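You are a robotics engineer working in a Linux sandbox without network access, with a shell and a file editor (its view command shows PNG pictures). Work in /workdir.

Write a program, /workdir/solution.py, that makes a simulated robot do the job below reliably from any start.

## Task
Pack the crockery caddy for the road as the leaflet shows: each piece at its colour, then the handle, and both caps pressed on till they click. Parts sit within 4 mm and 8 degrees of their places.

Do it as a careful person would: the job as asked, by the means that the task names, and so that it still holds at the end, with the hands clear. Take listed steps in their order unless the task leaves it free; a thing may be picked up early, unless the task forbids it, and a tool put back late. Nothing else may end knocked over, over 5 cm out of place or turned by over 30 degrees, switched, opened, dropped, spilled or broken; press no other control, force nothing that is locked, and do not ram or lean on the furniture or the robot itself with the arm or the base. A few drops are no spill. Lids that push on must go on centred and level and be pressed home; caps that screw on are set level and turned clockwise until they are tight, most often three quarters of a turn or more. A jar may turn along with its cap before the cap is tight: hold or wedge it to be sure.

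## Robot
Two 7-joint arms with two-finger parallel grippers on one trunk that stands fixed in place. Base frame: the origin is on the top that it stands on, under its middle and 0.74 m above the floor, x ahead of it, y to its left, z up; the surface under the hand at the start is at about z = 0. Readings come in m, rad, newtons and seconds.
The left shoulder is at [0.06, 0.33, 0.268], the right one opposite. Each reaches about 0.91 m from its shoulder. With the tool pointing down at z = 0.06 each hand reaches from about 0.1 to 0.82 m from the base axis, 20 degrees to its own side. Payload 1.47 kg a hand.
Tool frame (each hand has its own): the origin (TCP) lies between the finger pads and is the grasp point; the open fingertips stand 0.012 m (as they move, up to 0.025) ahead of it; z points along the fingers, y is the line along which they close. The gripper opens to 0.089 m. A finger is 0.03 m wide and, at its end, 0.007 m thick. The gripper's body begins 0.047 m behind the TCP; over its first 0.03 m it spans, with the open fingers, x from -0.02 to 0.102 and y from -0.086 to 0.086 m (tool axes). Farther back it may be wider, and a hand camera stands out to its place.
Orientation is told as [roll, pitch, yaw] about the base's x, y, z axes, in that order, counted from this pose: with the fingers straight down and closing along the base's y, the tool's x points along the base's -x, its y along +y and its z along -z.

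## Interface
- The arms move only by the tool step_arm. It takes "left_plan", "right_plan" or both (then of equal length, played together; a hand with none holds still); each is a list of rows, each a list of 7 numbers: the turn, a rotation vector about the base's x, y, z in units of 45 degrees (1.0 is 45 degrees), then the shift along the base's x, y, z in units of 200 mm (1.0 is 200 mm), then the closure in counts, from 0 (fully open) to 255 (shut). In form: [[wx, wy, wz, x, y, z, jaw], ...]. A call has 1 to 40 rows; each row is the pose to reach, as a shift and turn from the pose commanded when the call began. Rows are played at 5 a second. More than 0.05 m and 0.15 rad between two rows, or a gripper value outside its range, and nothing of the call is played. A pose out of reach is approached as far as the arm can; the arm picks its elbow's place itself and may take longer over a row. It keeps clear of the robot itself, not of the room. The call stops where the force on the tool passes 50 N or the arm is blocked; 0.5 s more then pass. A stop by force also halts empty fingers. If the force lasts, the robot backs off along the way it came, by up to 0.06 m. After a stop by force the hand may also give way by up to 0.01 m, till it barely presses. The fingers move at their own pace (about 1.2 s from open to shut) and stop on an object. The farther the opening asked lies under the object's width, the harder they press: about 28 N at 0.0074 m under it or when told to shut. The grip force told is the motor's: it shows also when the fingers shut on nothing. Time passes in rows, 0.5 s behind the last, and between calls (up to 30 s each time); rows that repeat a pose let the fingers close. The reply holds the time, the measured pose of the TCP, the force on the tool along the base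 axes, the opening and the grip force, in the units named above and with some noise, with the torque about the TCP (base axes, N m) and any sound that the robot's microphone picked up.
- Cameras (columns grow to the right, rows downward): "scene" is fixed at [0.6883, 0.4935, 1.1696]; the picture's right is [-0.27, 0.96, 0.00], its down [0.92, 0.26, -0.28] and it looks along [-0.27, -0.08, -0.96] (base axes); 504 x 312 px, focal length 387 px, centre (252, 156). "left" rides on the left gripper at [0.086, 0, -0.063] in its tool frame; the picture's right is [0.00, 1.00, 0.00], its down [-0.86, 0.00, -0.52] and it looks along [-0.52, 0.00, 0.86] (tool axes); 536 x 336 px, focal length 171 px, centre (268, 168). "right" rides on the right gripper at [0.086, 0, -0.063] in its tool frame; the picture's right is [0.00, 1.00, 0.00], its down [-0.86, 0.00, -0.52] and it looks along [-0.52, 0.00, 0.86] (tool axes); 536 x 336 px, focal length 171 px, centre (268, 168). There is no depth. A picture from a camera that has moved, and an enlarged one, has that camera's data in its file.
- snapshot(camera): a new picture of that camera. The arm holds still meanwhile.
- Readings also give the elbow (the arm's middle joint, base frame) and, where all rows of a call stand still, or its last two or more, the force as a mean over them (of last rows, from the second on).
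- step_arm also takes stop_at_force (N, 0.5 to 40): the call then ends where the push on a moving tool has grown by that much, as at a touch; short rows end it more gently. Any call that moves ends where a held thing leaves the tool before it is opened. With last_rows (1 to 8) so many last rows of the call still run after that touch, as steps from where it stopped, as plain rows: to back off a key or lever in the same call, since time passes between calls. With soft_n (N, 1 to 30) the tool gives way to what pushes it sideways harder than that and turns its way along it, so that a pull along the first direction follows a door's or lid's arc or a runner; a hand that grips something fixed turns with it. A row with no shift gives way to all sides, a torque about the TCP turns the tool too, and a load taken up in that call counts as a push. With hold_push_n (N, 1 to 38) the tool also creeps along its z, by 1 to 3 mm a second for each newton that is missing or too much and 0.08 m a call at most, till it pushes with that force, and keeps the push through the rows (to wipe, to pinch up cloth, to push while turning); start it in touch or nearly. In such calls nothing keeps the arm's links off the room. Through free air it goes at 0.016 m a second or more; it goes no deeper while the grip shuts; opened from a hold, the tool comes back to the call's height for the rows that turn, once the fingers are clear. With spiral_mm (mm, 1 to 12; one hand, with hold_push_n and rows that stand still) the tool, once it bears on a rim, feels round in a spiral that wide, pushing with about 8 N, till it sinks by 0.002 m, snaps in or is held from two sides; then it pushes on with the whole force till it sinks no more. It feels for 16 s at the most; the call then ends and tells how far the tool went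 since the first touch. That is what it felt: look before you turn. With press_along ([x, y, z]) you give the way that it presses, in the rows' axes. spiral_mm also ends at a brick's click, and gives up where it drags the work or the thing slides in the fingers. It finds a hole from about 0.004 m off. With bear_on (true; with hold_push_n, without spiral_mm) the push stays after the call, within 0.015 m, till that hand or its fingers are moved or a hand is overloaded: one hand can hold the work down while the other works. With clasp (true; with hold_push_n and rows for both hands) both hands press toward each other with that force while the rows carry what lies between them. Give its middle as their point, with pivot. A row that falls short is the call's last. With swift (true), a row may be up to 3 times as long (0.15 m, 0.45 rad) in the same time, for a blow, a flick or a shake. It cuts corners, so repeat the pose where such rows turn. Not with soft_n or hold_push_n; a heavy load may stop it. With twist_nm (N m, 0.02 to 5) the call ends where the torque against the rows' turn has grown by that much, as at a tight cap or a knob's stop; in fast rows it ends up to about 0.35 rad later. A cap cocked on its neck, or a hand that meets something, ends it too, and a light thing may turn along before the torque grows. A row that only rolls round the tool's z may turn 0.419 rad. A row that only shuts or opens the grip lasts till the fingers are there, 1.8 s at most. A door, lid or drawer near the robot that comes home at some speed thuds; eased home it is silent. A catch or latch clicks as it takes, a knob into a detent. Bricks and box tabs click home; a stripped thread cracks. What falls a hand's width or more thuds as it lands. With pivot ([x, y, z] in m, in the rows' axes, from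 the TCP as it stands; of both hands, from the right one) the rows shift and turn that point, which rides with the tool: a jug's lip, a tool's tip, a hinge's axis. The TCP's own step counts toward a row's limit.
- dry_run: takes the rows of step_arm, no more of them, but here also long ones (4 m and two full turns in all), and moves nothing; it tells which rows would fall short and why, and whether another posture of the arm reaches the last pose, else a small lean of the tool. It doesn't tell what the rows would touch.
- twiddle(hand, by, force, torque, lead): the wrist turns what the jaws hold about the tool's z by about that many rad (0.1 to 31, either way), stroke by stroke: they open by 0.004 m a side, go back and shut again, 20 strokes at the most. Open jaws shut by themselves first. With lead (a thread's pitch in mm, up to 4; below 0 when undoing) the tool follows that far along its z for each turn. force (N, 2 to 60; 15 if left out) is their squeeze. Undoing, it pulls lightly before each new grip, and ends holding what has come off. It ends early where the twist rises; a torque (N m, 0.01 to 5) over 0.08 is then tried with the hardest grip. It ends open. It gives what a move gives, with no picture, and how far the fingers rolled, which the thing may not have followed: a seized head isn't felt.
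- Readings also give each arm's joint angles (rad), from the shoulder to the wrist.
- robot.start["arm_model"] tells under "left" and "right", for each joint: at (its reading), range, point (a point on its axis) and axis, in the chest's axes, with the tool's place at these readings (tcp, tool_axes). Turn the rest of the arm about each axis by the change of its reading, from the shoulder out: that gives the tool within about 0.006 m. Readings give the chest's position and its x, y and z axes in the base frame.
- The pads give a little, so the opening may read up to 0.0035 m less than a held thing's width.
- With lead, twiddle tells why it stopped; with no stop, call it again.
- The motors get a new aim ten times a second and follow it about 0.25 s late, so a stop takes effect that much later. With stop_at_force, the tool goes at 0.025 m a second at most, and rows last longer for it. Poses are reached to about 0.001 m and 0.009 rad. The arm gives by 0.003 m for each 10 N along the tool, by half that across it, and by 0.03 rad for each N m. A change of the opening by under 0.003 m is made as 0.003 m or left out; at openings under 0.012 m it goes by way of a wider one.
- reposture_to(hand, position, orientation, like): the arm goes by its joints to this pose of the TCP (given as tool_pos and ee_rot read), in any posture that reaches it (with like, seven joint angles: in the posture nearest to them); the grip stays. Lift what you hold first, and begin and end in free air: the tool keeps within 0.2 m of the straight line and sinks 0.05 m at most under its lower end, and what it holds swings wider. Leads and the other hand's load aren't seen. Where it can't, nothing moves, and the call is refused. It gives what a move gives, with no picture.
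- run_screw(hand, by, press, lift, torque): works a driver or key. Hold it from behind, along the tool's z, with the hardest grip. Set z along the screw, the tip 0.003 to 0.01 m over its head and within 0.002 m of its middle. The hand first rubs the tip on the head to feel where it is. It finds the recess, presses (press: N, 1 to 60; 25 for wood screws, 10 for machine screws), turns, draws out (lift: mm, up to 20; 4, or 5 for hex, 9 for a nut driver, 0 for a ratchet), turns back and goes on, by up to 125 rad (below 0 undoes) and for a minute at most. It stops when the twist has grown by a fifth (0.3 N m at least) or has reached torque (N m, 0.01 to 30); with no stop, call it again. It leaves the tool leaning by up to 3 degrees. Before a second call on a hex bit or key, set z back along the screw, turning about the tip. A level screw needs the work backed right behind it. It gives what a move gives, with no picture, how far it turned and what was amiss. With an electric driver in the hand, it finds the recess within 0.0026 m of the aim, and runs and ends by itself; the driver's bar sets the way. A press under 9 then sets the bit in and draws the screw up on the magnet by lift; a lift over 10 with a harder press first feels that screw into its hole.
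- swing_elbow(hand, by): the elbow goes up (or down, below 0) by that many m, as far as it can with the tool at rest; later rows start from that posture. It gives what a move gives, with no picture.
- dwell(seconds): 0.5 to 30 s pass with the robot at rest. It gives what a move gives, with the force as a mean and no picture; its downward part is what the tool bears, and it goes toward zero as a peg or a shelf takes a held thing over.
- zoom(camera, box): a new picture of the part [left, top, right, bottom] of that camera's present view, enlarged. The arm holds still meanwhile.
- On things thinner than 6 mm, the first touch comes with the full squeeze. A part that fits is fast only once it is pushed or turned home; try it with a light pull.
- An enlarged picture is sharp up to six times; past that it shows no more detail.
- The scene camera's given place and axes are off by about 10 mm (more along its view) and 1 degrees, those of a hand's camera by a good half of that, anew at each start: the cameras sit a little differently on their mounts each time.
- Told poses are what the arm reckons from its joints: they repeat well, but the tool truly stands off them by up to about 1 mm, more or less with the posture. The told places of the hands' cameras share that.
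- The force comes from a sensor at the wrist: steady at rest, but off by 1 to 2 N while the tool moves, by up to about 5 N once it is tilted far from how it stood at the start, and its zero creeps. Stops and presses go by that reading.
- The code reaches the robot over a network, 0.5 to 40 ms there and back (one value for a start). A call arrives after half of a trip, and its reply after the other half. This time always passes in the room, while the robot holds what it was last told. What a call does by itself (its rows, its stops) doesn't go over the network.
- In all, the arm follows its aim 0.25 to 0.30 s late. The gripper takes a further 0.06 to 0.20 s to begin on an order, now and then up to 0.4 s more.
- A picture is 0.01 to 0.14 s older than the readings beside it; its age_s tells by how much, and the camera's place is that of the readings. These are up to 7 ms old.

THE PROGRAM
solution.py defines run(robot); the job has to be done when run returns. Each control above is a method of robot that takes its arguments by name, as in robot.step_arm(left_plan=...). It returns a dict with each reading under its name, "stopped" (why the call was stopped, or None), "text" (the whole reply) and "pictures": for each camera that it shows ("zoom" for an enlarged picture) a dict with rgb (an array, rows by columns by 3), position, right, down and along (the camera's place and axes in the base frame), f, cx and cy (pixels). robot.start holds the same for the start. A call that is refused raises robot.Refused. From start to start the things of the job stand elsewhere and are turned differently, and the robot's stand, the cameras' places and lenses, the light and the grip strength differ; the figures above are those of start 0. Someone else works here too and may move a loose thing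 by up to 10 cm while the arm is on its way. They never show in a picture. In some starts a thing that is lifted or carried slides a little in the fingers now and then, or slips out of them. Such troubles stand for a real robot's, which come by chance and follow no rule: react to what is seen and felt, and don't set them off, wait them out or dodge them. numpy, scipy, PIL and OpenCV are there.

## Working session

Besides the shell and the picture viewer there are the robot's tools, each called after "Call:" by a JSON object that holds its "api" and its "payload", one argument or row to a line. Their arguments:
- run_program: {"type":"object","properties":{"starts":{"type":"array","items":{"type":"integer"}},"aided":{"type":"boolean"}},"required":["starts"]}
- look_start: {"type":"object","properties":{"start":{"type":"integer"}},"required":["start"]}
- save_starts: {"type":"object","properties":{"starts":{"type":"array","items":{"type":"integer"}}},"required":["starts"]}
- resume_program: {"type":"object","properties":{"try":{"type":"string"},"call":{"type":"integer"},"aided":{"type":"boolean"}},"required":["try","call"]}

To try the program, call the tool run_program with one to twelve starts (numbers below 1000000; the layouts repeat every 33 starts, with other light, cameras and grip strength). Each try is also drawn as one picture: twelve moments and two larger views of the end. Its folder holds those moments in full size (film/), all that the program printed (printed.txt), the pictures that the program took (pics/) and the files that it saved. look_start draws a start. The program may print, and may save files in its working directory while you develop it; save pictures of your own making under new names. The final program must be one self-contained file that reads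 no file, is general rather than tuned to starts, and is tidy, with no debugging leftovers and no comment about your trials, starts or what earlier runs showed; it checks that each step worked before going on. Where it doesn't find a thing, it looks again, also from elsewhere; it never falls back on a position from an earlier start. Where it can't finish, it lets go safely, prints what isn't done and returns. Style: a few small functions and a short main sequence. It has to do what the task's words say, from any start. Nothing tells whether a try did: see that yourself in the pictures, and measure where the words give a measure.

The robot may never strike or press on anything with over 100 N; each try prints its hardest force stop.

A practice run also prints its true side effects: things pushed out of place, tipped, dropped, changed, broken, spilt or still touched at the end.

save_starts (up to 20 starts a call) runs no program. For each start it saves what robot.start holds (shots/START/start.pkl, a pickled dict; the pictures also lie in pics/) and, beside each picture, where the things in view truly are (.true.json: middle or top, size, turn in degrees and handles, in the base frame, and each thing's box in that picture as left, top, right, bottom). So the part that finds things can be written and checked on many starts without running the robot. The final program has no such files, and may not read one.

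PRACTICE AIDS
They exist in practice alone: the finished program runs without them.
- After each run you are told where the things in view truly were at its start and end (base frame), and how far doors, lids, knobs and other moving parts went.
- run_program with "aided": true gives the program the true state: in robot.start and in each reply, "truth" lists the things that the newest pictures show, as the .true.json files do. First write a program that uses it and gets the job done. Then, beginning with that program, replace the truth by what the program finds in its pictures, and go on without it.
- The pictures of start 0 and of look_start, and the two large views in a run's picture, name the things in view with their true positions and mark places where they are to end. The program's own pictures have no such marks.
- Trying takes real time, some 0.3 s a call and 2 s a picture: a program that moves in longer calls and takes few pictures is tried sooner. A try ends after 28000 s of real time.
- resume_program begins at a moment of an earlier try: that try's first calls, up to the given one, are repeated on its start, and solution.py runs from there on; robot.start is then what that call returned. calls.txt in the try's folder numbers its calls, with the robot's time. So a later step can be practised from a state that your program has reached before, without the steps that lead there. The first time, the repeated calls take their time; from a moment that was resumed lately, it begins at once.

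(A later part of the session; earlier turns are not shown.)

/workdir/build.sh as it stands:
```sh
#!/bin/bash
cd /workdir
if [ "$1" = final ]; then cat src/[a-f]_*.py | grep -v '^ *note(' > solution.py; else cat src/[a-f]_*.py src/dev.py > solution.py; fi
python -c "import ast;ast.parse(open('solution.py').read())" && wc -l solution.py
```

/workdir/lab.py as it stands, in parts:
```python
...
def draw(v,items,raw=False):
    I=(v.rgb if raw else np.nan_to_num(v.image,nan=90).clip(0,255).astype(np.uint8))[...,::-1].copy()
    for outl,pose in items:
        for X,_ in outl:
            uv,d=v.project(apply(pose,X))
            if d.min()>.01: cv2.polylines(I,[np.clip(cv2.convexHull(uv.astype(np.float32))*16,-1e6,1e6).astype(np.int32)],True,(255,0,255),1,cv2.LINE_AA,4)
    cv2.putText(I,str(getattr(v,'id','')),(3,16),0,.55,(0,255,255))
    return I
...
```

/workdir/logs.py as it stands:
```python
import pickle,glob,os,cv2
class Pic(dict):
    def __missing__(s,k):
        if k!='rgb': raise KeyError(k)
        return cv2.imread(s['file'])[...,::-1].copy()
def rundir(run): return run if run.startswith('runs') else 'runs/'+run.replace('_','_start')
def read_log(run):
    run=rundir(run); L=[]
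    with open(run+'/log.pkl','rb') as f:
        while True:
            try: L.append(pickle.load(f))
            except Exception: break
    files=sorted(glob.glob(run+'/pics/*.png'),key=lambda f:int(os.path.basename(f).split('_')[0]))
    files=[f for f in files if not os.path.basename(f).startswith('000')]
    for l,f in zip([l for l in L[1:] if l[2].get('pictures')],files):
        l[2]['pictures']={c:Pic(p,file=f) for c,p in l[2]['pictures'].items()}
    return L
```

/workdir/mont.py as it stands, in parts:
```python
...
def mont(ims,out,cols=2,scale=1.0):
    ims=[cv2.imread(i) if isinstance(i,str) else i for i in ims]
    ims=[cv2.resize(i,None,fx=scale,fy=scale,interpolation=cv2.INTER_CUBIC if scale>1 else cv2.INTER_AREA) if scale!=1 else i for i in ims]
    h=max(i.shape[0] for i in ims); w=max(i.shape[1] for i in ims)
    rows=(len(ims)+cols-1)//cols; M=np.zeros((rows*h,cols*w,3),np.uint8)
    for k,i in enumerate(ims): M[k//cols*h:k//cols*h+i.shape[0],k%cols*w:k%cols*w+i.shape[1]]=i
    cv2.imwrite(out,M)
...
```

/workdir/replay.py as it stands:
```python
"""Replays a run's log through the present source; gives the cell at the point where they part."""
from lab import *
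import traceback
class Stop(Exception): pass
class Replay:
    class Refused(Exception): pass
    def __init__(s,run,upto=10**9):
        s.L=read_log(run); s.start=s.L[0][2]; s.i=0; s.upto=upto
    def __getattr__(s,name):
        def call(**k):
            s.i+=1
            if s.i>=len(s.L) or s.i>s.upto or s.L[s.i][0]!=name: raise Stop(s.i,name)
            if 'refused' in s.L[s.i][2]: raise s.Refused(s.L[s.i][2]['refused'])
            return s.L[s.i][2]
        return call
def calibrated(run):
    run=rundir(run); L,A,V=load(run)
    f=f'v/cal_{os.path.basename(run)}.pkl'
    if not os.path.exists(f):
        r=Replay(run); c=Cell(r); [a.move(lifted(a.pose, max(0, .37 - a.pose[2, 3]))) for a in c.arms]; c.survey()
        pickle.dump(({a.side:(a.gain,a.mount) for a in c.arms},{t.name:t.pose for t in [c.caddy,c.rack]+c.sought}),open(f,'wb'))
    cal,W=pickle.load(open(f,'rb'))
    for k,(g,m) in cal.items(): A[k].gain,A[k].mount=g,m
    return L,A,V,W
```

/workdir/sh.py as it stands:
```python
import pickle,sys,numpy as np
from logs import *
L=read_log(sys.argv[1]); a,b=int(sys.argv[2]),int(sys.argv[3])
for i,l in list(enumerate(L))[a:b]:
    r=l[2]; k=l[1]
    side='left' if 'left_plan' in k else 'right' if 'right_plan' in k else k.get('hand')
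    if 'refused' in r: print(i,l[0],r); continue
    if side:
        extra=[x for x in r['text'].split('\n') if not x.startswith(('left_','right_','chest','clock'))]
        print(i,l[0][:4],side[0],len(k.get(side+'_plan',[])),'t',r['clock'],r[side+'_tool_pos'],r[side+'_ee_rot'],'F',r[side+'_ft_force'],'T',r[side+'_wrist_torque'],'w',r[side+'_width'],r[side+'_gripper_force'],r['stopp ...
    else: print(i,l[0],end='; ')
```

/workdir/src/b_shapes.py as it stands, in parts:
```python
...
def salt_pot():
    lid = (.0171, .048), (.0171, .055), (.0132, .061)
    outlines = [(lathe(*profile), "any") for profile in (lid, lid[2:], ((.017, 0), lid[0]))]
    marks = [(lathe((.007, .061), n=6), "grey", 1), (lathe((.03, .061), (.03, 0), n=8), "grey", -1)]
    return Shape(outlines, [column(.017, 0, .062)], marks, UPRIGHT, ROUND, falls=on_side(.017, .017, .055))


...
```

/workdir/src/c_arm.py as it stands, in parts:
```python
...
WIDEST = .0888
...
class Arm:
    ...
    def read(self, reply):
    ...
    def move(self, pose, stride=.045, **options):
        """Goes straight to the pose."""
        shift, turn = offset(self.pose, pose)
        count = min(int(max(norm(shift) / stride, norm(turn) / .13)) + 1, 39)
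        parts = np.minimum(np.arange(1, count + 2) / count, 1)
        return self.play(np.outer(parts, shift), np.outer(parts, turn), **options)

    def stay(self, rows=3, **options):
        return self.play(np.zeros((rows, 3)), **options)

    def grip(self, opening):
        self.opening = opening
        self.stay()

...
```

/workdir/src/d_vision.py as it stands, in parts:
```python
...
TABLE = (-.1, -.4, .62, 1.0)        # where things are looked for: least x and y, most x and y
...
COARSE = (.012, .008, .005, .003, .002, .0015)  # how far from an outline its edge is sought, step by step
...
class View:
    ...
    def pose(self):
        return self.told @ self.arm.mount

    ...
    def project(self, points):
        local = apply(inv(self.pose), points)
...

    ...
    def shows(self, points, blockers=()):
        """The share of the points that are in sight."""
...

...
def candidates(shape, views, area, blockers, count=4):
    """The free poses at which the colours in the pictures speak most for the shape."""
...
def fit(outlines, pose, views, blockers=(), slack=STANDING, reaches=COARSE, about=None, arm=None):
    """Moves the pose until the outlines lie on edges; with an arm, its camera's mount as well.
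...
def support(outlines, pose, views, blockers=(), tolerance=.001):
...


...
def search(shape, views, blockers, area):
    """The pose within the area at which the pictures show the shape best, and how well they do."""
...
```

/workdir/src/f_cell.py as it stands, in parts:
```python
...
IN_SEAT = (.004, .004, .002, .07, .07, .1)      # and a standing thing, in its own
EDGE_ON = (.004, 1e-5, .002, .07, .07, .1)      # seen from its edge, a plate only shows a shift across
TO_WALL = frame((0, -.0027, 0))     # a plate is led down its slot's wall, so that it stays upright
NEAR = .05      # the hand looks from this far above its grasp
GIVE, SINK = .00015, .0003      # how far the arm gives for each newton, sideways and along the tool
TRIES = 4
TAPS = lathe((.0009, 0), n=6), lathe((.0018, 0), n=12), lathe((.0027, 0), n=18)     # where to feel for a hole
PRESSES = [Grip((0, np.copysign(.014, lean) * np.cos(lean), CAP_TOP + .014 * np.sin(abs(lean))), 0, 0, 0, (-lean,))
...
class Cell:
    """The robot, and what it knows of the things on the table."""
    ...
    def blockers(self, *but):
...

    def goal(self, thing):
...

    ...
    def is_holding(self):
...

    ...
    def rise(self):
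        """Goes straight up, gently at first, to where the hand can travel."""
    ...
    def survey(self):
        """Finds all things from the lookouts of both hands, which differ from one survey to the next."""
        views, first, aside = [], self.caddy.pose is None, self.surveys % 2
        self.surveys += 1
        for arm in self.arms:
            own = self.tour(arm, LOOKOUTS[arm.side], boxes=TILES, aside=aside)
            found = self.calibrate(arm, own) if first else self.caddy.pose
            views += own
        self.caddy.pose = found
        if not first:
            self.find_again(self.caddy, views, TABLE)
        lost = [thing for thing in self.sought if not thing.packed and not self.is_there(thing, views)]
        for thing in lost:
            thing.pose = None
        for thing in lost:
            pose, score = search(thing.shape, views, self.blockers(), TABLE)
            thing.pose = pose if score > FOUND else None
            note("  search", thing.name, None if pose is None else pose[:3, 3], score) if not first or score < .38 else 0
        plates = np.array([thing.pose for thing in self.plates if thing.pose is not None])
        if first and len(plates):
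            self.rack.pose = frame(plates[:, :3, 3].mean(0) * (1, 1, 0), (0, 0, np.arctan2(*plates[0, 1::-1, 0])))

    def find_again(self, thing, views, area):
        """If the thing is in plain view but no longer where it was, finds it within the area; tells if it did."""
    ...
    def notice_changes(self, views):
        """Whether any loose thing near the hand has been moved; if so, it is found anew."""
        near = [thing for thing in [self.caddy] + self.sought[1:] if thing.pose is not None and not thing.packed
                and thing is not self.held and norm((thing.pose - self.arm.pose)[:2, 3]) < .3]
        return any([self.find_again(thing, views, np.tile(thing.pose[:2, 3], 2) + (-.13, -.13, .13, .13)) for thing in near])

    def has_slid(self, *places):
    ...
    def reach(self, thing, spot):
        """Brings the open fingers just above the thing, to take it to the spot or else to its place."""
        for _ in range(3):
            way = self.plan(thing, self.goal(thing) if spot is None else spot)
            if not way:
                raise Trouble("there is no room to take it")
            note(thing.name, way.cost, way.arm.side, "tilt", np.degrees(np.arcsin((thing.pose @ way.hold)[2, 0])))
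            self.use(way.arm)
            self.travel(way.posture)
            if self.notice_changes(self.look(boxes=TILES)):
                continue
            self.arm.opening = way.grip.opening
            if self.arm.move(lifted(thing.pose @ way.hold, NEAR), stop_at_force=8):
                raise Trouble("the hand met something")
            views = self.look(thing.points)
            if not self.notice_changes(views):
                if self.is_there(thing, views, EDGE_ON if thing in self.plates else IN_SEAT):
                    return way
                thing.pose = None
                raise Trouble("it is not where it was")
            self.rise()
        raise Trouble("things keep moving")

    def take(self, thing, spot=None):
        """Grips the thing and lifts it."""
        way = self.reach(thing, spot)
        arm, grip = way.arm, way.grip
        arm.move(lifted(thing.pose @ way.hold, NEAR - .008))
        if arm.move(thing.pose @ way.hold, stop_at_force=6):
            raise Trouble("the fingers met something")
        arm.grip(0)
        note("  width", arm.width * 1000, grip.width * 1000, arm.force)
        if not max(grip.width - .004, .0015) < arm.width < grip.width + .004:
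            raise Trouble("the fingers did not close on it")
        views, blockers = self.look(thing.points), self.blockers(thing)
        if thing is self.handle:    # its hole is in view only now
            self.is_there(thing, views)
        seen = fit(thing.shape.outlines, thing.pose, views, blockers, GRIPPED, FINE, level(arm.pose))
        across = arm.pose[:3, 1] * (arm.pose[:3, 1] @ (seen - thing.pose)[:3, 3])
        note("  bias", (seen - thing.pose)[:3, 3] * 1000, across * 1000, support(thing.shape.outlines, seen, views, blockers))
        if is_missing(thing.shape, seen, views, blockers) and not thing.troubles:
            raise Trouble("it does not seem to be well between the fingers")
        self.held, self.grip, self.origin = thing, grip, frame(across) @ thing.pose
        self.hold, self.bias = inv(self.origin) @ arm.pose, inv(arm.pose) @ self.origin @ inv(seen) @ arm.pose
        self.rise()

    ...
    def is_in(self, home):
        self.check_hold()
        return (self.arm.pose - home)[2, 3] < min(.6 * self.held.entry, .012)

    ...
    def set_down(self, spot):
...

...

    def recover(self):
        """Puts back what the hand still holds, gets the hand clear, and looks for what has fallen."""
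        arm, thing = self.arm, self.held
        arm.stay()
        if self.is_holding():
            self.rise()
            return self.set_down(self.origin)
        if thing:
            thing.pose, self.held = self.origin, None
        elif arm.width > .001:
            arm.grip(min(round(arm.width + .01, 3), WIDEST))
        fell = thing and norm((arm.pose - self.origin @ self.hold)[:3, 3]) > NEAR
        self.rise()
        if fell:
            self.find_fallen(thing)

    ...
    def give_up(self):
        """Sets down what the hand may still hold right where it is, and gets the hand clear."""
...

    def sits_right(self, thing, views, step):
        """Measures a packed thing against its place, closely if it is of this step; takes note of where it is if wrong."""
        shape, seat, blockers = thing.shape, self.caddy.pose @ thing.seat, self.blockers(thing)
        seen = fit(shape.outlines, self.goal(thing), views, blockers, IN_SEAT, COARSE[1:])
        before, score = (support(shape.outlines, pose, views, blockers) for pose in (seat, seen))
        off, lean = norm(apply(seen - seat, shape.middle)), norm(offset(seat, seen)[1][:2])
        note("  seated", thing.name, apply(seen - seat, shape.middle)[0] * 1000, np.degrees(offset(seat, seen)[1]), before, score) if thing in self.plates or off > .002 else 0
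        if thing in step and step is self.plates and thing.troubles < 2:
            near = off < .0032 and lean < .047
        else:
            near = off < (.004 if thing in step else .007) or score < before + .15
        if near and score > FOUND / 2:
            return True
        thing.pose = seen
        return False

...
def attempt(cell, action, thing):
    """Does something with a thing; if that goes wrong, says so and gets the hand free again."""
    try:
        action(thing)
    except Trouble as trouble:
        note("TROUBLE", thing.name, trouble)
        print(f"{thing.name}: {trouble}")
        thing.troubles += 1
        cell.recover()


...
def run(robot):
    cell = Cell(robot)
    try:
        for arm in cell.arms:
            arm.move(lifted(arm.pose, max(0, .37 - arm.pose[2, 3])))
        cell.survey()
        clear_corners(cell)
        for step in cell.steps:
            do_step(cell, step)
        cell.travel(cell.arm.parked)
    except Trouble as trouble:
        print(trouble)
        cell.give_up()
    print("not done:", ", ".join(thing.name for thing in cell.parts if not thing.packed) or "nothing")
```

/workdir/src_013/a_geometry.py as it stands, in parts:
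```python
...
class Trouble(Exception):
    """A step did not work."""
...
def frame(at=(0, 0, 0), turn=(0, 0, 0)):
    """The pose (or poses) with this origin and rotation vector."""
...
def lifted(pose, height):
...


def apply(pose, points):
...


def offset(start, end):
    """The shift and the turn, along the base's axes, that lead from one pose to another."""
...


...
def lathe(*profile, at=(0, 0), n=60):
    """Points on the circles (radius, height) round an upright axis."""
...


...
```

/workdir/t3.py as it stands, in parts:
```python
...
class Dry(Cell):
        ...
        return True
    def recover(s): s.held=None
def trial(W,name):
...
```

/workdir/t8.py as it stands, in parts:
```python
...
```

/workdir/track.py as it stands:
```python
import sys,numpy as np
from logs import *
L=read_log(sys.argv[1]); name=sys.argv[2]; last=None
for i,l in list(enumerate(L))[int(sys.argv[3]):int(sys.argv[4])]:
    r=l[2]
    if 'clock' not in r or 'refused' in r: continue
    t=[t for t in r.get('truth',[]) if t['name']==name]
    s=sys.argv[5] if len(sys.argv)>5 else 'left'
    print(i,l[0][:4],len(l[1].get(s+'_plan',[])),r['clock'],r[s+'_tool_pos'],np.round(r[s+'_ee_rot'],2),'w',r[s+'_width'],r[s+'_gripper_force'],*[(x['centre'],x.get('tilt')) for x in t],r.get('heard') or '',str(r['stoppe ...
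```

```bash
cd /workdir && python sh.py 017_6 692 700 | cut -c1-420;  python sh.py 017_6 794 802 | cut -c1-420; python track.py 017_6 "salt pot" 690 900 | grep "(\[" | cut -c1-200 | head -20;  python track.py 017_19 "blue picnic plate" 186 195 | cut -c1-220; python track.py 017_19 "green picnic plate" 366 410 | cut -c1-220
```

```text
692 step l 2 t 987.1 [0.1598, 0.774, 0.0528] [-0.004, -0.508, 3.07] F [0.0, 0.8, 1.0] T [-0.11, -0.08, 0.06] w 0.0545 0.0  left joints allow a turn about the tool's z of: [2.269, -4.887] [1.7s]
693 step l 3 t 988.8 [0.1598, 0.7736, 0.0528] [0.004, -0.513, 3.068] F [0.4, 0.7, 1.2] T [-0.15, -0.03, 0.08] w 0.0336 27.3  left joints allow a turn about the tool's z of: [2.269, -4.887] [1.6s]
694 snapshot; 695 zoom; 696 step l 5 t 990.5 [0.1599, 0.7742, 0.0831] [0.004, -0.513, 3.068] F [0.2, 0.1, 1.5] T [-0.07, -0.05, 0.03] w 0.0328 16.3  left joints allow a turn about the tool's z of: [2.269, -5.061] [1.8s]
697 step l 6 t 991.8 [0.1596, 0.7728, 0.2318] [0.002, -0.511, 3.067] F [0.1, 0.3, 0.5] T [-0.06, -0.04, 0.03] w 0.0 18.3 stopped in row 4 (left hand): the held thing left the tool; the commanded pose is now the measured one left joints allow a turn about the tool's z of: [1.92, -4.014] stopped in row 4 (left hand): the held thing left the tool; the commanded pose is now the measured one [1.4s]
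698 step l 3 t 993.0 [0.1597, 0.7733, 0.2316] [0.003, -0.513, 3.068] F [-0.1, 0.5, 0.7] T [-0.07, -0.08, 0.04] w 0.0 22.3  left joints allow a turn about the tool's z of: [1.92, -4.014] [1.0s]
699 step l 5 t 994.5 [0.1598, 0.7731, 0.2619] [0.003, -0.513, 3.068] F [0.2, 0.9, 0.7] T [-0.12, -0.05, 0.06] w 0.0 22.3  left joints allow a turn about the tool's z of: [1.92, -4.014] [1.4s]
794 step l 2 t 1074.4 [0.1716, 0.7777, 0.0519] [0.002, -0.515, 3.129] F [0.3, 0.3, 1.1] T [-0.04, -0.06, 0.02] w 0.0545 0.1  left joints allow a turn about the tool's z of: [2.443, -4.887] [1.8s]
795 step l 3 t 1076.1 [0.1714, 0.7781, 0.0523] [0.0, -0.512, 3.131] F [0.6, 1.0, 0.6] T [-0.09, 0.01, 0.05] w 0.0339 27.6  left joints allow a turn about the tool's z of: [2.443, -4.887] [1.5s]
796 snapshot; 797 zoom; 798 step l 5 t 1077.8 [0.1714, 0.7782, 0.0823] [0.0, -0.512, 3.131] F [0.3, 0.6, 0.2] T [-0.07, -0.03, 0.04] w 0.0339 27.5  left joints allow a turn about the tool's z of: [2.269, -4.887] [1.7s]
799 step l 6 t 1079.2 [0.1717, 0.778, 0.2418] [0.0, -0.51, 3.129] F [0.0, 0.4, 0.8] T [-0.05, -0.06, 0.02] w 0.0 18.5 stopped in row 5 (left hand): the held thing left the tool; the commanded pose is now the measured one left joints allow a turn about the tool's z of: [2.094, -4.014] stopped in row 5 (left hand): the held thing left the tool; the commanded pose is now the measured one [1.4s]
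800 step l 3 t 1080.4 [0.1717, 0.7784, 0.2418] [0.0, -0.512, 3.131] F [0.2, 0.5, 0.9] T [-0.07, -0.04, 0.03] w 0.0 18.7  left joints allow a turn about the tool's z of: [2.094, -4.014] [0.8s]
801 step l 5 t 1082.0 [0.1718, 0.7782, 0.2719] [0.0, -0.512, 3.131] F [0.2, 0.5, 0.7] T [-0.06, -0.04, 0.03] w 0.0 18.4  left joints allow a turn about the tool's z of: [1.92, -4.014] [1.1s]
186 step 2 242.0 [0.2263, -0.0366, 0.1859] [-0.01 -0.34 -2.62] w 0.0201 0.1 ([0.222, -0.04, 0.089], 86)  
187 step 3 244.2 [0.2263, -0.0366, 0.1858] [-0.01 -0.34 -2.62] w 0.0032 25.4 ([0.222, -0.039, 0.089], 86)  
190 step 5 245.9 [0.226, -0.0367, 0.2164] [-0.01 -0.34 -2.61] w 0.0032 25.0 ([0.222, -0.039, 0.119], 87)  
191 step 6 247.2 [0.2266, -0.0366, 0.3848] [-0.01 -0.34 -2.61] w 0.0 22.9 ([0.218, -0.042, 0.088], 86)  stopped in row 5 (left hand): the held thing left the tool; 
192 step 3 248.3 [0.2268, -0.0368, 0.3847] [-0.01 -0.34 -2.61] w 0.0 23.1 ([0.218, -0.042, 0.088], 86)  
193 repo 0 250.7 [0.4138, 0.0694, 0.4228] [-0.04 -0.38 -2.38] w 0.0 22.4 ([0.218, -0.042, 0.088], 86)  
194 repo 0 252.2 [0.5201, 0.2768, 0.4379] [-0.06 -0.43 -2.15] w 0.0 22.9 ([0.218, -0.042, 0.088], 86)  
368 step 2 429.0 [0.2909, 0.3206, 0.229] [ 0.03 -0.49 -3.14] w 0.0201 0.1 ([0.271, 0.316, 0.092], 89)  
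369 step 2 431.5 [0.291, 0.3204, 0.1868] [ 0.03 -0.5   3.13] w 0.0201 0.1 ([0.271, 0.316, 0.092], 89)  
370 step 3 433.3 [0.291, 0.3204, 0.1867] [ 0.03 -0.5   3.13] w 0.0032 25.2 ([0.271, 0.316, 0.092], 89)  
373 step 5 435.1 [0.2913, 0.3206, 0.2167] [ 0.03 -0.5   3.13] w 0.0 22.4 ([0.272, 0.314, 0.092], 86)  stopped in row 5 (left hand): the held thing left the tool; 
374 step 3 436.3 [0.2913, 0.3206, 0.2166] [ 0.03 -0.5   3.13] w 0.0 22.2 ([0.272, 0.314, 0.092], 86)  
375 step 5 437.9 [0.291, 0.3208, 0.247] [ 0.03 -0.5   3.14] w 0.0 22.6 ([0.272, 0.314, 0.092], 86)  
376 step 2 438.9 [0.2911, 0.3204, 0.2589] [ 0.03 -0.5   3.14] w 0.0 22.7 ([0.272, 0.314, 0.092], 86)  
377 repo 0 440.7 [0.2912, 0.3216, 0.4101] [ 0.03 -0.49  3.14] w 0.0 22.7 ([0.272, 0.314, 0.092], 86)  
382 repo 0 442.3 [0.3116, 0.3096, 0.4116] [-0.01 -0.34 -3.13] w 0.0 22.3 ([0.272, 0.314, 0.092], 86)  
387 step 5 450.3 [0.3115, 0.3106, 0.2366] [-0.01 -0.34 -3.13] w 0.0201 0.0 ([0.272, 0.314, 0.092], 86)  
390 step 2 451.4 [0.3111, 0.315, 0.2278] [-0.01 -0.34 -3.11] w 0.0201 0.0 ([0.272, 0.314, 0.092], 86)  
391 step 2 453.9 [0.3117, 0.315, 0.1863] [-0.01 -0.34 -3.11] w 0.0201 0.0 ([0.272, 0.314, 0.092], 86)  
392 step 3 455.7 [0.3118, 0.3151, 0.1863] [-0.01 -0.34 -3.11] w 0.0032 25.1 ([0.272, 0.314, 0.092], 86)  
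395 step 5 457.3 [0.3122, 0.3144, 0.217] [-0.01 -0.34 -3.1 ] w 0.0032 25.8 ([0.273, 0.314, 0.123], 86)  
396 step 6 459.1 [0.3117, 0.3151, 0.4119] [-0.01 -0.34 -3.12] w 0.0032 25.6 ([0.272, 0.315, 0.317], 86)  
397 repo 0 460.5 [0.2858, 0.3199, 0.4103] [ 0.05 -0.47  3.13] w 0.0032 25.3 ([0.234, 0.315, 0.322], 90)  
401 step 5 467.6 [0.2857, 0.32, 0.2565] [ 0.06 -0.47  3.12] w 0.0032 25.5 ([0.234, 0.314, 0.168], 90)  
404 step 2 468.7 [0.2869, 0.3204, 0.2564] [ 0.05 -0.47  3.13] w 0.0032 25.7 ([0.235, 0.315, 0.168], 90)  
405 step 3 469.9 [0.2868, 0.3204, 0.2564] [ 0.05 -0.47  3.13] w 0.0032 24.9 ([0.235, 0.315, 0.168], 90)  
406 step 37 475.3 [0.287, 0.3203, 0.213] [ 0.05 -0.47  3.13] w 0.0032 25.1 ([0.236, 0.315, 0.125], 90)  stopped in row 24 (left hand): the force on the tool changed
407 step 3 476.5 [0.287, 0.3199, 0.2131] [ 0.05 -0.47  3.13] w 0.0032 25.3 ([0.236, 0.315, 0.125], 90)  
408 step 3 477.7 [0.2874, 0.32, 0.2128] [ 0.05 -0.47  3.13] w 0.0032 25.6 ([0.236, 0.315, 0.125], 90)  
409 step 3 478.8 [0.288, 0.32, 0.2124] [ 0.05 -0.47  3.13] w 0.0032 26.2 ([0.236, 0.315, 0.124], 90)  
```

View /workdir/runs/017_start6/film.png

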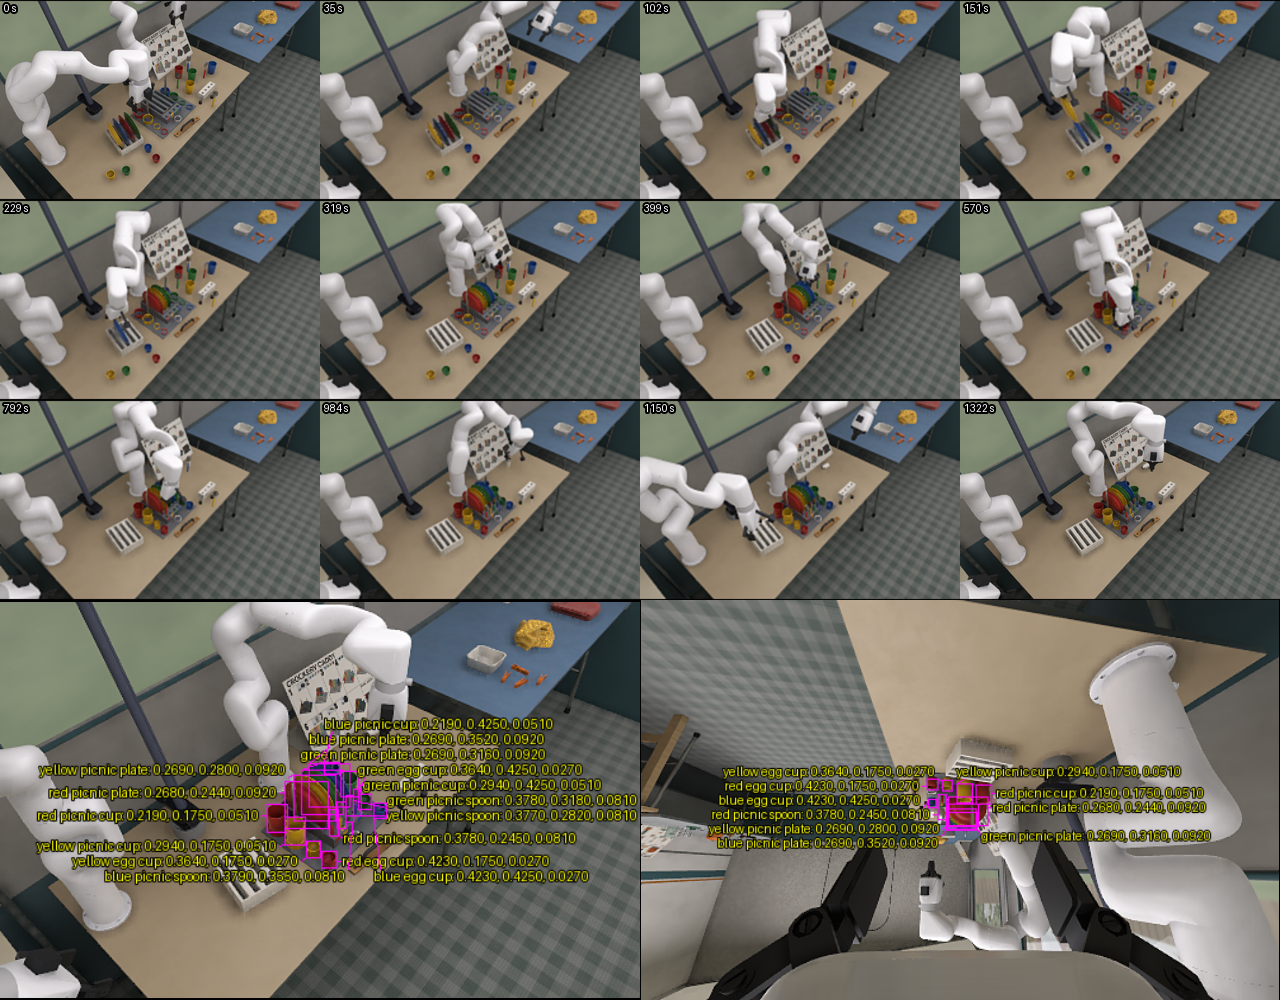

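```bash
cd /workdir && grep -c "doubt.*plate" runs/01[2-7]_*/notes.txt | grep -v ":0"; cat > t12.py <<'E'
from replay import *
L,A,V,W=calibrated('017_6'); out=[]
P=np.array([[.17,.77,.02]])
for a,b in [(700,782),(802,883)]:
    vs=[V[i] for i in range(a,b) if L[i][0]=='snapshot']
    vs=sorted([v for v in vs if v.shows(P)],key=lambda v:norm(v.pose[:3,3]-P))[:4]
    for v in vs:
        u=v.project(P)[0][0]; I=np.nan_to_num(v.image,nan=90).clip(0,255).astype(np.uint8)[...,::-1].copy()
        out.append(cv2.resize(cv2.getRectSubPix(I,(100,100),tuple(map(float,u))),None,fx=3,fy=3,interpolation=cv2.INTER_CUBIC)); print(v.id,end=' ')
mont(out,'v/a.png',4,1)
E
OMP_NUM_THREADS=1 python t12.py
```

```text
runs/017_start19/notes.txt:1
744 750 756 772 845 851 857 873 
```

View /workdir/v/a.png

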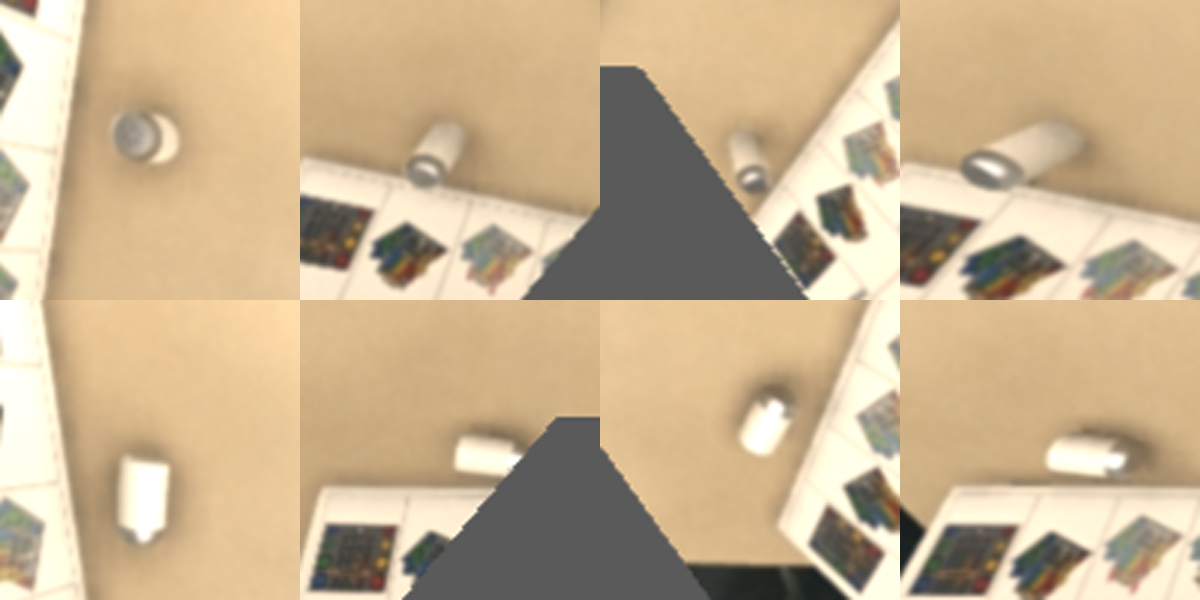

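```bash
cd /workdir && python - <<'E'
def sub(f,a,b,n=1):
    s=open('src/'+f).read(); assert s.count(a)>=1,(f,a); assert n==0 or s.count(a)==n,(f,a,s.count(a)); open('src/'+f,'w').write(s.replace(a,b))
sub('b_shapes.py','''marks = [(lathe((.007, .061), n=6), "grey", 1), (lathe((.03, .061), (.03, 0), n=8), "grey", -1)]''',
'''marks = [(lathe((.007, .061), n=6), "grey", 1), (lathe((.007, .015), (.007, .04), n=4), "grey", .5),
             (lathe((.03, .061), (.03, 0), n=8), "grey", -1.5)]''')
E
cat > t13.py <<'E'
from replay import *
L,A,V,W=calibrated('017_6'); out=[]
c=Cell(types.SimpleNamespace(start=L[0][2]))
for t in [c.caddy,c.rack]+c.sought: t.pose=W[t.name]
for t in c.parts[:16]: t.pose=c.goal(t)
th=c.parts[16]; th.pose=None
for a,b in [(700,782),(802,883),(883,967),(967,1048)]:
    views=[V[i] for i in range(a,b) if L[i][0] in('snapshot','zoom')]; wide=[v for v in views if v.wide]
    print([apply(p,th.shape.middle)[0,:2].round(3).tolist() for p in candidates(replace(th.shape,rests=th.shape.falls),wide,TABLE,c.blockers(),5)])
    pose,score=search(th.shape,views,c.blockers(),TABLE); print(score,apply(pose,th.shape.middle),pose[:3,2])
    for v in sorted([v for v in wide if v.shows(apply(pose,th.shape.points))>.5],key=lambda v:norm(v.pose[:3,3]-pose[:3,3]))[:3]:
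        I=draw(v,[(th.shape.outlines,pose)]); u=v.project(apply(pose,th.shape.middle))[0][0]
        out.append(cv2.resize(cv2.getRectSubPix(I,(60,60),tuple(map(float,u))),None,fx=3.3,fy=3.3,interpolation=cv2.INTER_CUBIC))
    if a<850:
      for p in c.plates:
        old=p.pose; p.pose=None; pose,score=search(p.shape,views,c.blockers(),TABLE)
        if pose is not None:
            p2=fit(p.shape.outlines,pose,views,c.blockers(),IN_SEAT,COARSE[1:])
            print('  ',p.name,score,pose[:3,3],pose[:3,0],'->',p2[:3,3],p2[:3,0],support(p.shape.outlines,p2,views,c.blockers()))
        else: print(p.name,None)
        p.pose=old
mont(out,'v/a.png',6,1)
E
OMP_NUM_THREADS=1 python t13.py
```

```text
[[0.048, 0.002], [0.024, -0.022], [0.029, -0.001], [-0.01, 0.035], [0.044, 0.021]]
0.5754647522867279 [[0.1689 0.7785 0.0305]] [-0.  0.  1.]
   red plate 0.4648589218416056 [0.2672 0.2447 0.0891] [0.0039 0.9982 0.06  ] -> [0.2676 0.2441 0.0921] [-0.0016  0.9997  0.0224] 0.7136877996359943
   yellow plate 0.36104914444871766 [0.2686 0.2833 0.0892] [-0.0015  0.9982  0.0598] -> [0.2685 0.2807 0.0917] [-0.0056  0.9998  0.02  ] 0.686128638941596
   green plate 0.3630840643575508 [0.2678 0.3187 0.0892] [0.0071 0.9982 0.0599] -> [0.2683 0.3163 0.0911] [-0.001   0.9997  0.0225] 0.6627963075999269
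   blue plate 0.38415109423162425 [0.2683 0.3563 0.0893] [-0.0064  0.9982  0.0598] -> [0.2679 0.3523 0.0913] [-0.0001  0.9999  0.0115] 0.741936995321945
[[0.161, 0.731], [0.161, 0.749], [0.182, 0.738], [0.164, 0.77], [0.002, 0.045]]
0.46370587562295906 [[0.1605 0.7298 0.017 ]] [-0.133  -0.9911 -0.    ]
   red plate 0.44264908627542315 [0.2668 0.2445 0.0891] [0.0101 0.9981 0.06  ] -> [0.2676 0.244  0.0919] [-0.0037  0.9998  0.0212] 0.7195951775546708
   yellow plate 0.3469277003286277 [0.2684 0.2818 0.0892] [0.0085 0.9982 0.06  ] -> [0.2684 0.2796 0.0922] [-0.0011  0.9999  0.0148] 0.7401644601732852
   green plate 0.3201183087184115 [0.2675 0.3189 0.0893] [-0.001   0.9982  0.0598] -> [0.2684 0.3162 0.0915] [0.0009 0.9997 0.0228] 0.648441202699226
   blue plate 0.37625829116678206 [0.2687 0.3569 0.0894] [0.0229 0.9979 0.0598] -> [0.2681 0.3524 0.0914] [-0.0001  0.9999  0.0148] 0.7252227067768565
[[0.164, 0.731], [0.164, 0.758], [0.182, 0.742], [0.164, 0.71], [0.164, 0.779]]
0.4613939908826488 [[0.1599 0.7311 0.017 ]] [-0.125  -0.9922 -0.    ]
[[0.167, 0.728], [0.161, 0.752], [0.185, 0.738], [0.179, 0.76], [0.002, 0.045]]
0.46606431477634797 [[0.1603 0.7306 0.017 ]] [-0.1449 -0.9894 -0.    ]
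```

View /workdir/v/a.png

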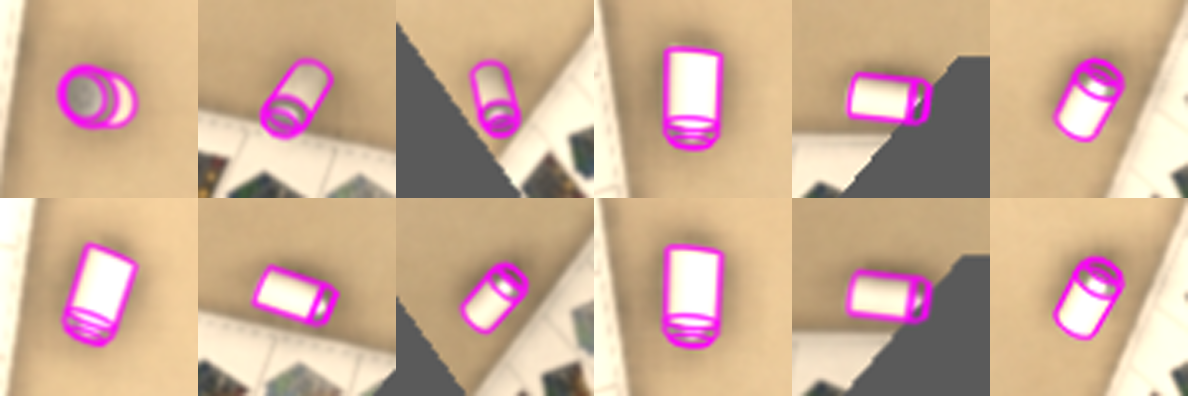

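```bash
cd /workdir && cp -r src src_017 && python - <<'E'
def sub(f,a,b,n=1):
    s=open('src/'+f).read(); assert s.count(a)>=1,(f,a); assert n==0 or s.count(a)==n,(f,a,s.count(a)); open('src/'+f,'w').write(s.replace(a,b))
f='f_cell.py'
sub(f,'''EDGE_ON = (.004, 1e-5, .002, .07, .07, .1)      # seen from its edge, a plate only shows a shift across
TO_WALL = frame((0, -.0027, 0))     # a plate is led down its slot's wall, so that it stays upright
''','''EDGE_ON = (.004, 1e-5, .0002, 1e-5, .001, .1)   # seen from its edge, a plate only shows a shift across
ASKEW = (.03, .03, .003, 1e-5, .05, .5)         # a plate that has been moved may stand higher or lean otherwise
# A plate is led down its slot's wall with its foot toward that wall, so that it stays upright.
TO_WALL = frame((0, -.0027, .033), (-.03, 0, 0)) @ frame((0, 0, -.033))
''')
sub(f,'''        self.held, self.grip, self.origin = thing, grip, frame(across) @ thing.pose
''','''        if thing in self.plates:
            thing.shape.slack = ASKEW
        self.held, self.grip, self.origin = thing, grip, frame(across) @ thing.pose
''')
sub(f,'''        return any([self.find_again(thing, views, np.tile(thing.pose[:2, 3], 2) + (-.13, -.13, .13, .13)) for thing in near])
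''','''        moved = [thing for thing in near if self.find_again(thing, views, np.tile(thing.pose[:2, 3], 2) + AROUND)]
        if any(thing in self.plates for thing in moved):    # one picture does not place a plate well
            raise Trouble("a plate is not where it was")
        return bool(moved)
''')
sub(f,'''TRIES = 4
''','''AROUND = (-.13, -.13, .13, .13)     # where a thing that has been moved is looked for first
TRIES = 4
''')
sub(f,'min(.6 * self.held.entry, .012)','min(.6 * self.held.entry, .016)')
s=open('src/'+f).read()
i=s.index('    def recover(self)'); j=s.index('    def sits_right')
s=s[:i]+'''    def let_go(self):
        """Sets down what the hand may still hold right where it is, and gets the hand clear."""
        arm = self.arm
        with suppress(Trouble):
            arm.stay()
            if self.is_holding():
                arm.move(lifted(arm.pose, -arm.pose[2, 3]), stop_at_force=4)
            self.held = None
            if arm.opening == 0 and arm.width > .001:
                arm.grip(min(round(arm.width + .01, 3), WIDEST))
            self.rise()

    def recover(self):
        """Puts back what the hand still holds, and looks at everything anew."""
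        thing = self.held
        with suppress(Trouble):
            if self.is_holding():
                self.rise()
                self.set_down(self.origin)
        if self.held:
            thing.pose = self.goal(thing)   # it may have fallen right into its place
        self.let_go()
        self.survey()
        if thing and thing.pose is not None and thing not in self.caps:
            thing.packed = norm(apply(thing.pose - self.goal(thing), thing.shape.middle)) < .006

'''+s[j:]
s=s.replace('cell.give_up()','cell.let_go()').replace('says so and gets the hand free again.','says so and gets ready to go on.')
s=s.replace('''        off, lean = norm(apply(seen - seat, shape.middle)), norm(offset(seat, seen)[1][:2])
''','''        off, lean = norm(apply(seen - seat, shape.middle)), abs(seen[2, 0])
''')
s=s.replace('''                thing.pose = None
                raise Trouble("it is not where it was")''','''                raise Trouble("it is not where it was")''')
s=s.replace('moved = [thing for thing in near','changed = [thing for thing in near').replace('for thing in moved):','for thing in changed):').replace('return bool(moved)','return bool(changed)')
open('src/'+f,'w').write(s)
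E
sed -i 's/def recover(s): s.held=None/def recover(s): s.held=None/' t3.py
sed -i 's/old=p.pose; p.pose=None;/old=p.pose; p.pose=None; p.shape.slack=ASKEW;/; s/,(883,967),(967,1048)//' t13.py
export OMP_NUM_THREADS=1; python t13.py & python t8.py 017_18 017_19 017_1 017_2 017_6 013_9 013_14 012_5; wait; ./build.sh
```

```text
[[0.048, 0.002], [0.024, -0.022], [0.029, -0.001], [-0.01, 0.035], [0.044, 0.021]]
0.5754647522867279 [[0.1689 0.7785 0.0305]] [-0.  0.  1.]
   red plate 0.6673647402087961 [0.2678 0.2439 0.0922] [-0.0035  0.9999  0.0141] -> [0.2676 0.2441 0.0921] [-0.0018  0.9997  0.0228] 0.714703267623396
   yellow plate 0.7091964324816835 [0.269  0.2801 0.0923] [-0.0055  1.      0.007 ] -> [0.2685 0.2807 0.0917] [-0.006   0.9998  0.0193] 0.682218308178528
   green plate 0.5918803173271766 [0.2689 0.3166 0.0918] [0.001  0.9997 0.0236] -> [0.2683 0.3162 0.0912] [-0.0008  0.9998  0.0222] 0.6652511894725333
   blue plate 0.7182199627591646 [0.2684 0.3521 0.0917] [0.0019 0.9999 0.0106] -> [0.2679 0.3523 0.0913] [-0.      0.9999  0.0111] 0.7422809278647721
[[0.161, 0.731], [0.161, 0.749], [0.182, 0.738], [0.164, 0.77], [0.002, 0.045]]
0.4594956602937625 [[0.1605 0.7298 0.017 ]] [-0.1314 -0.9913 -0.    ]
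   red plate 0.687897663650957 [0.2678 0.2442 0.0919] [-0.0037  0.9998  0.0191] -> [0.2676 0.244  0.0919] [-0.0038  0.9998  0.0206] 0.7217438782121309
   yellow plate 0.7277171759956682 [0.2685 0.2797 0.0923] [-0.0022  0.9999  0.0107] -> [0.2685 0.2796 0.0922] [-0.0012  0.9999  0.0159] 0.7465100864525208
   green plate 0.6225788416437964 [0.2688 0.3162 0.0918] [0.004  0.9998 0.0182] -> [0.2683 0.3161 0.0915] [0.0012 0.9998 0.0213] 0.6402445167615377
   blue plate 0.7345367125595668 [0.2684 0.3524 0.0917] [0.0006 0.9999 0.013 ] -> [0.2681 0.3524 0.0915] [-0.0004  0.9999  0.0152] 0.7260981366019912
017_18 86 20 []
017_19 85 22 []
017_1 85 21 []
017_2 84 21 []
017_6 85 23 []
013_9 86 22 []
013_14 86 22 []
012_5 85 23 []
1416 solution.py
```

```bash
cd /workdir && ./build.sh && grep -n "TO_WALL =\|def let_go\|def recover" solution.py && OMP_NUM_THREADS=1 timeout 500 python t3.py 6
```

```text
1416 solution.py
864:TO_WALL = frame((0, -.0027, .033), (-.03, 0, 0)) @ frame((0, 0, -.033))
1268:    def let_go(self):
1280:    def recover(self):
6 143 blue cup 4.9l; salt pot 5.3l; handle 1.7l; press 5.1r(-105, -10); left cap 8.2l; press 8.2l(-165, -10) 
```

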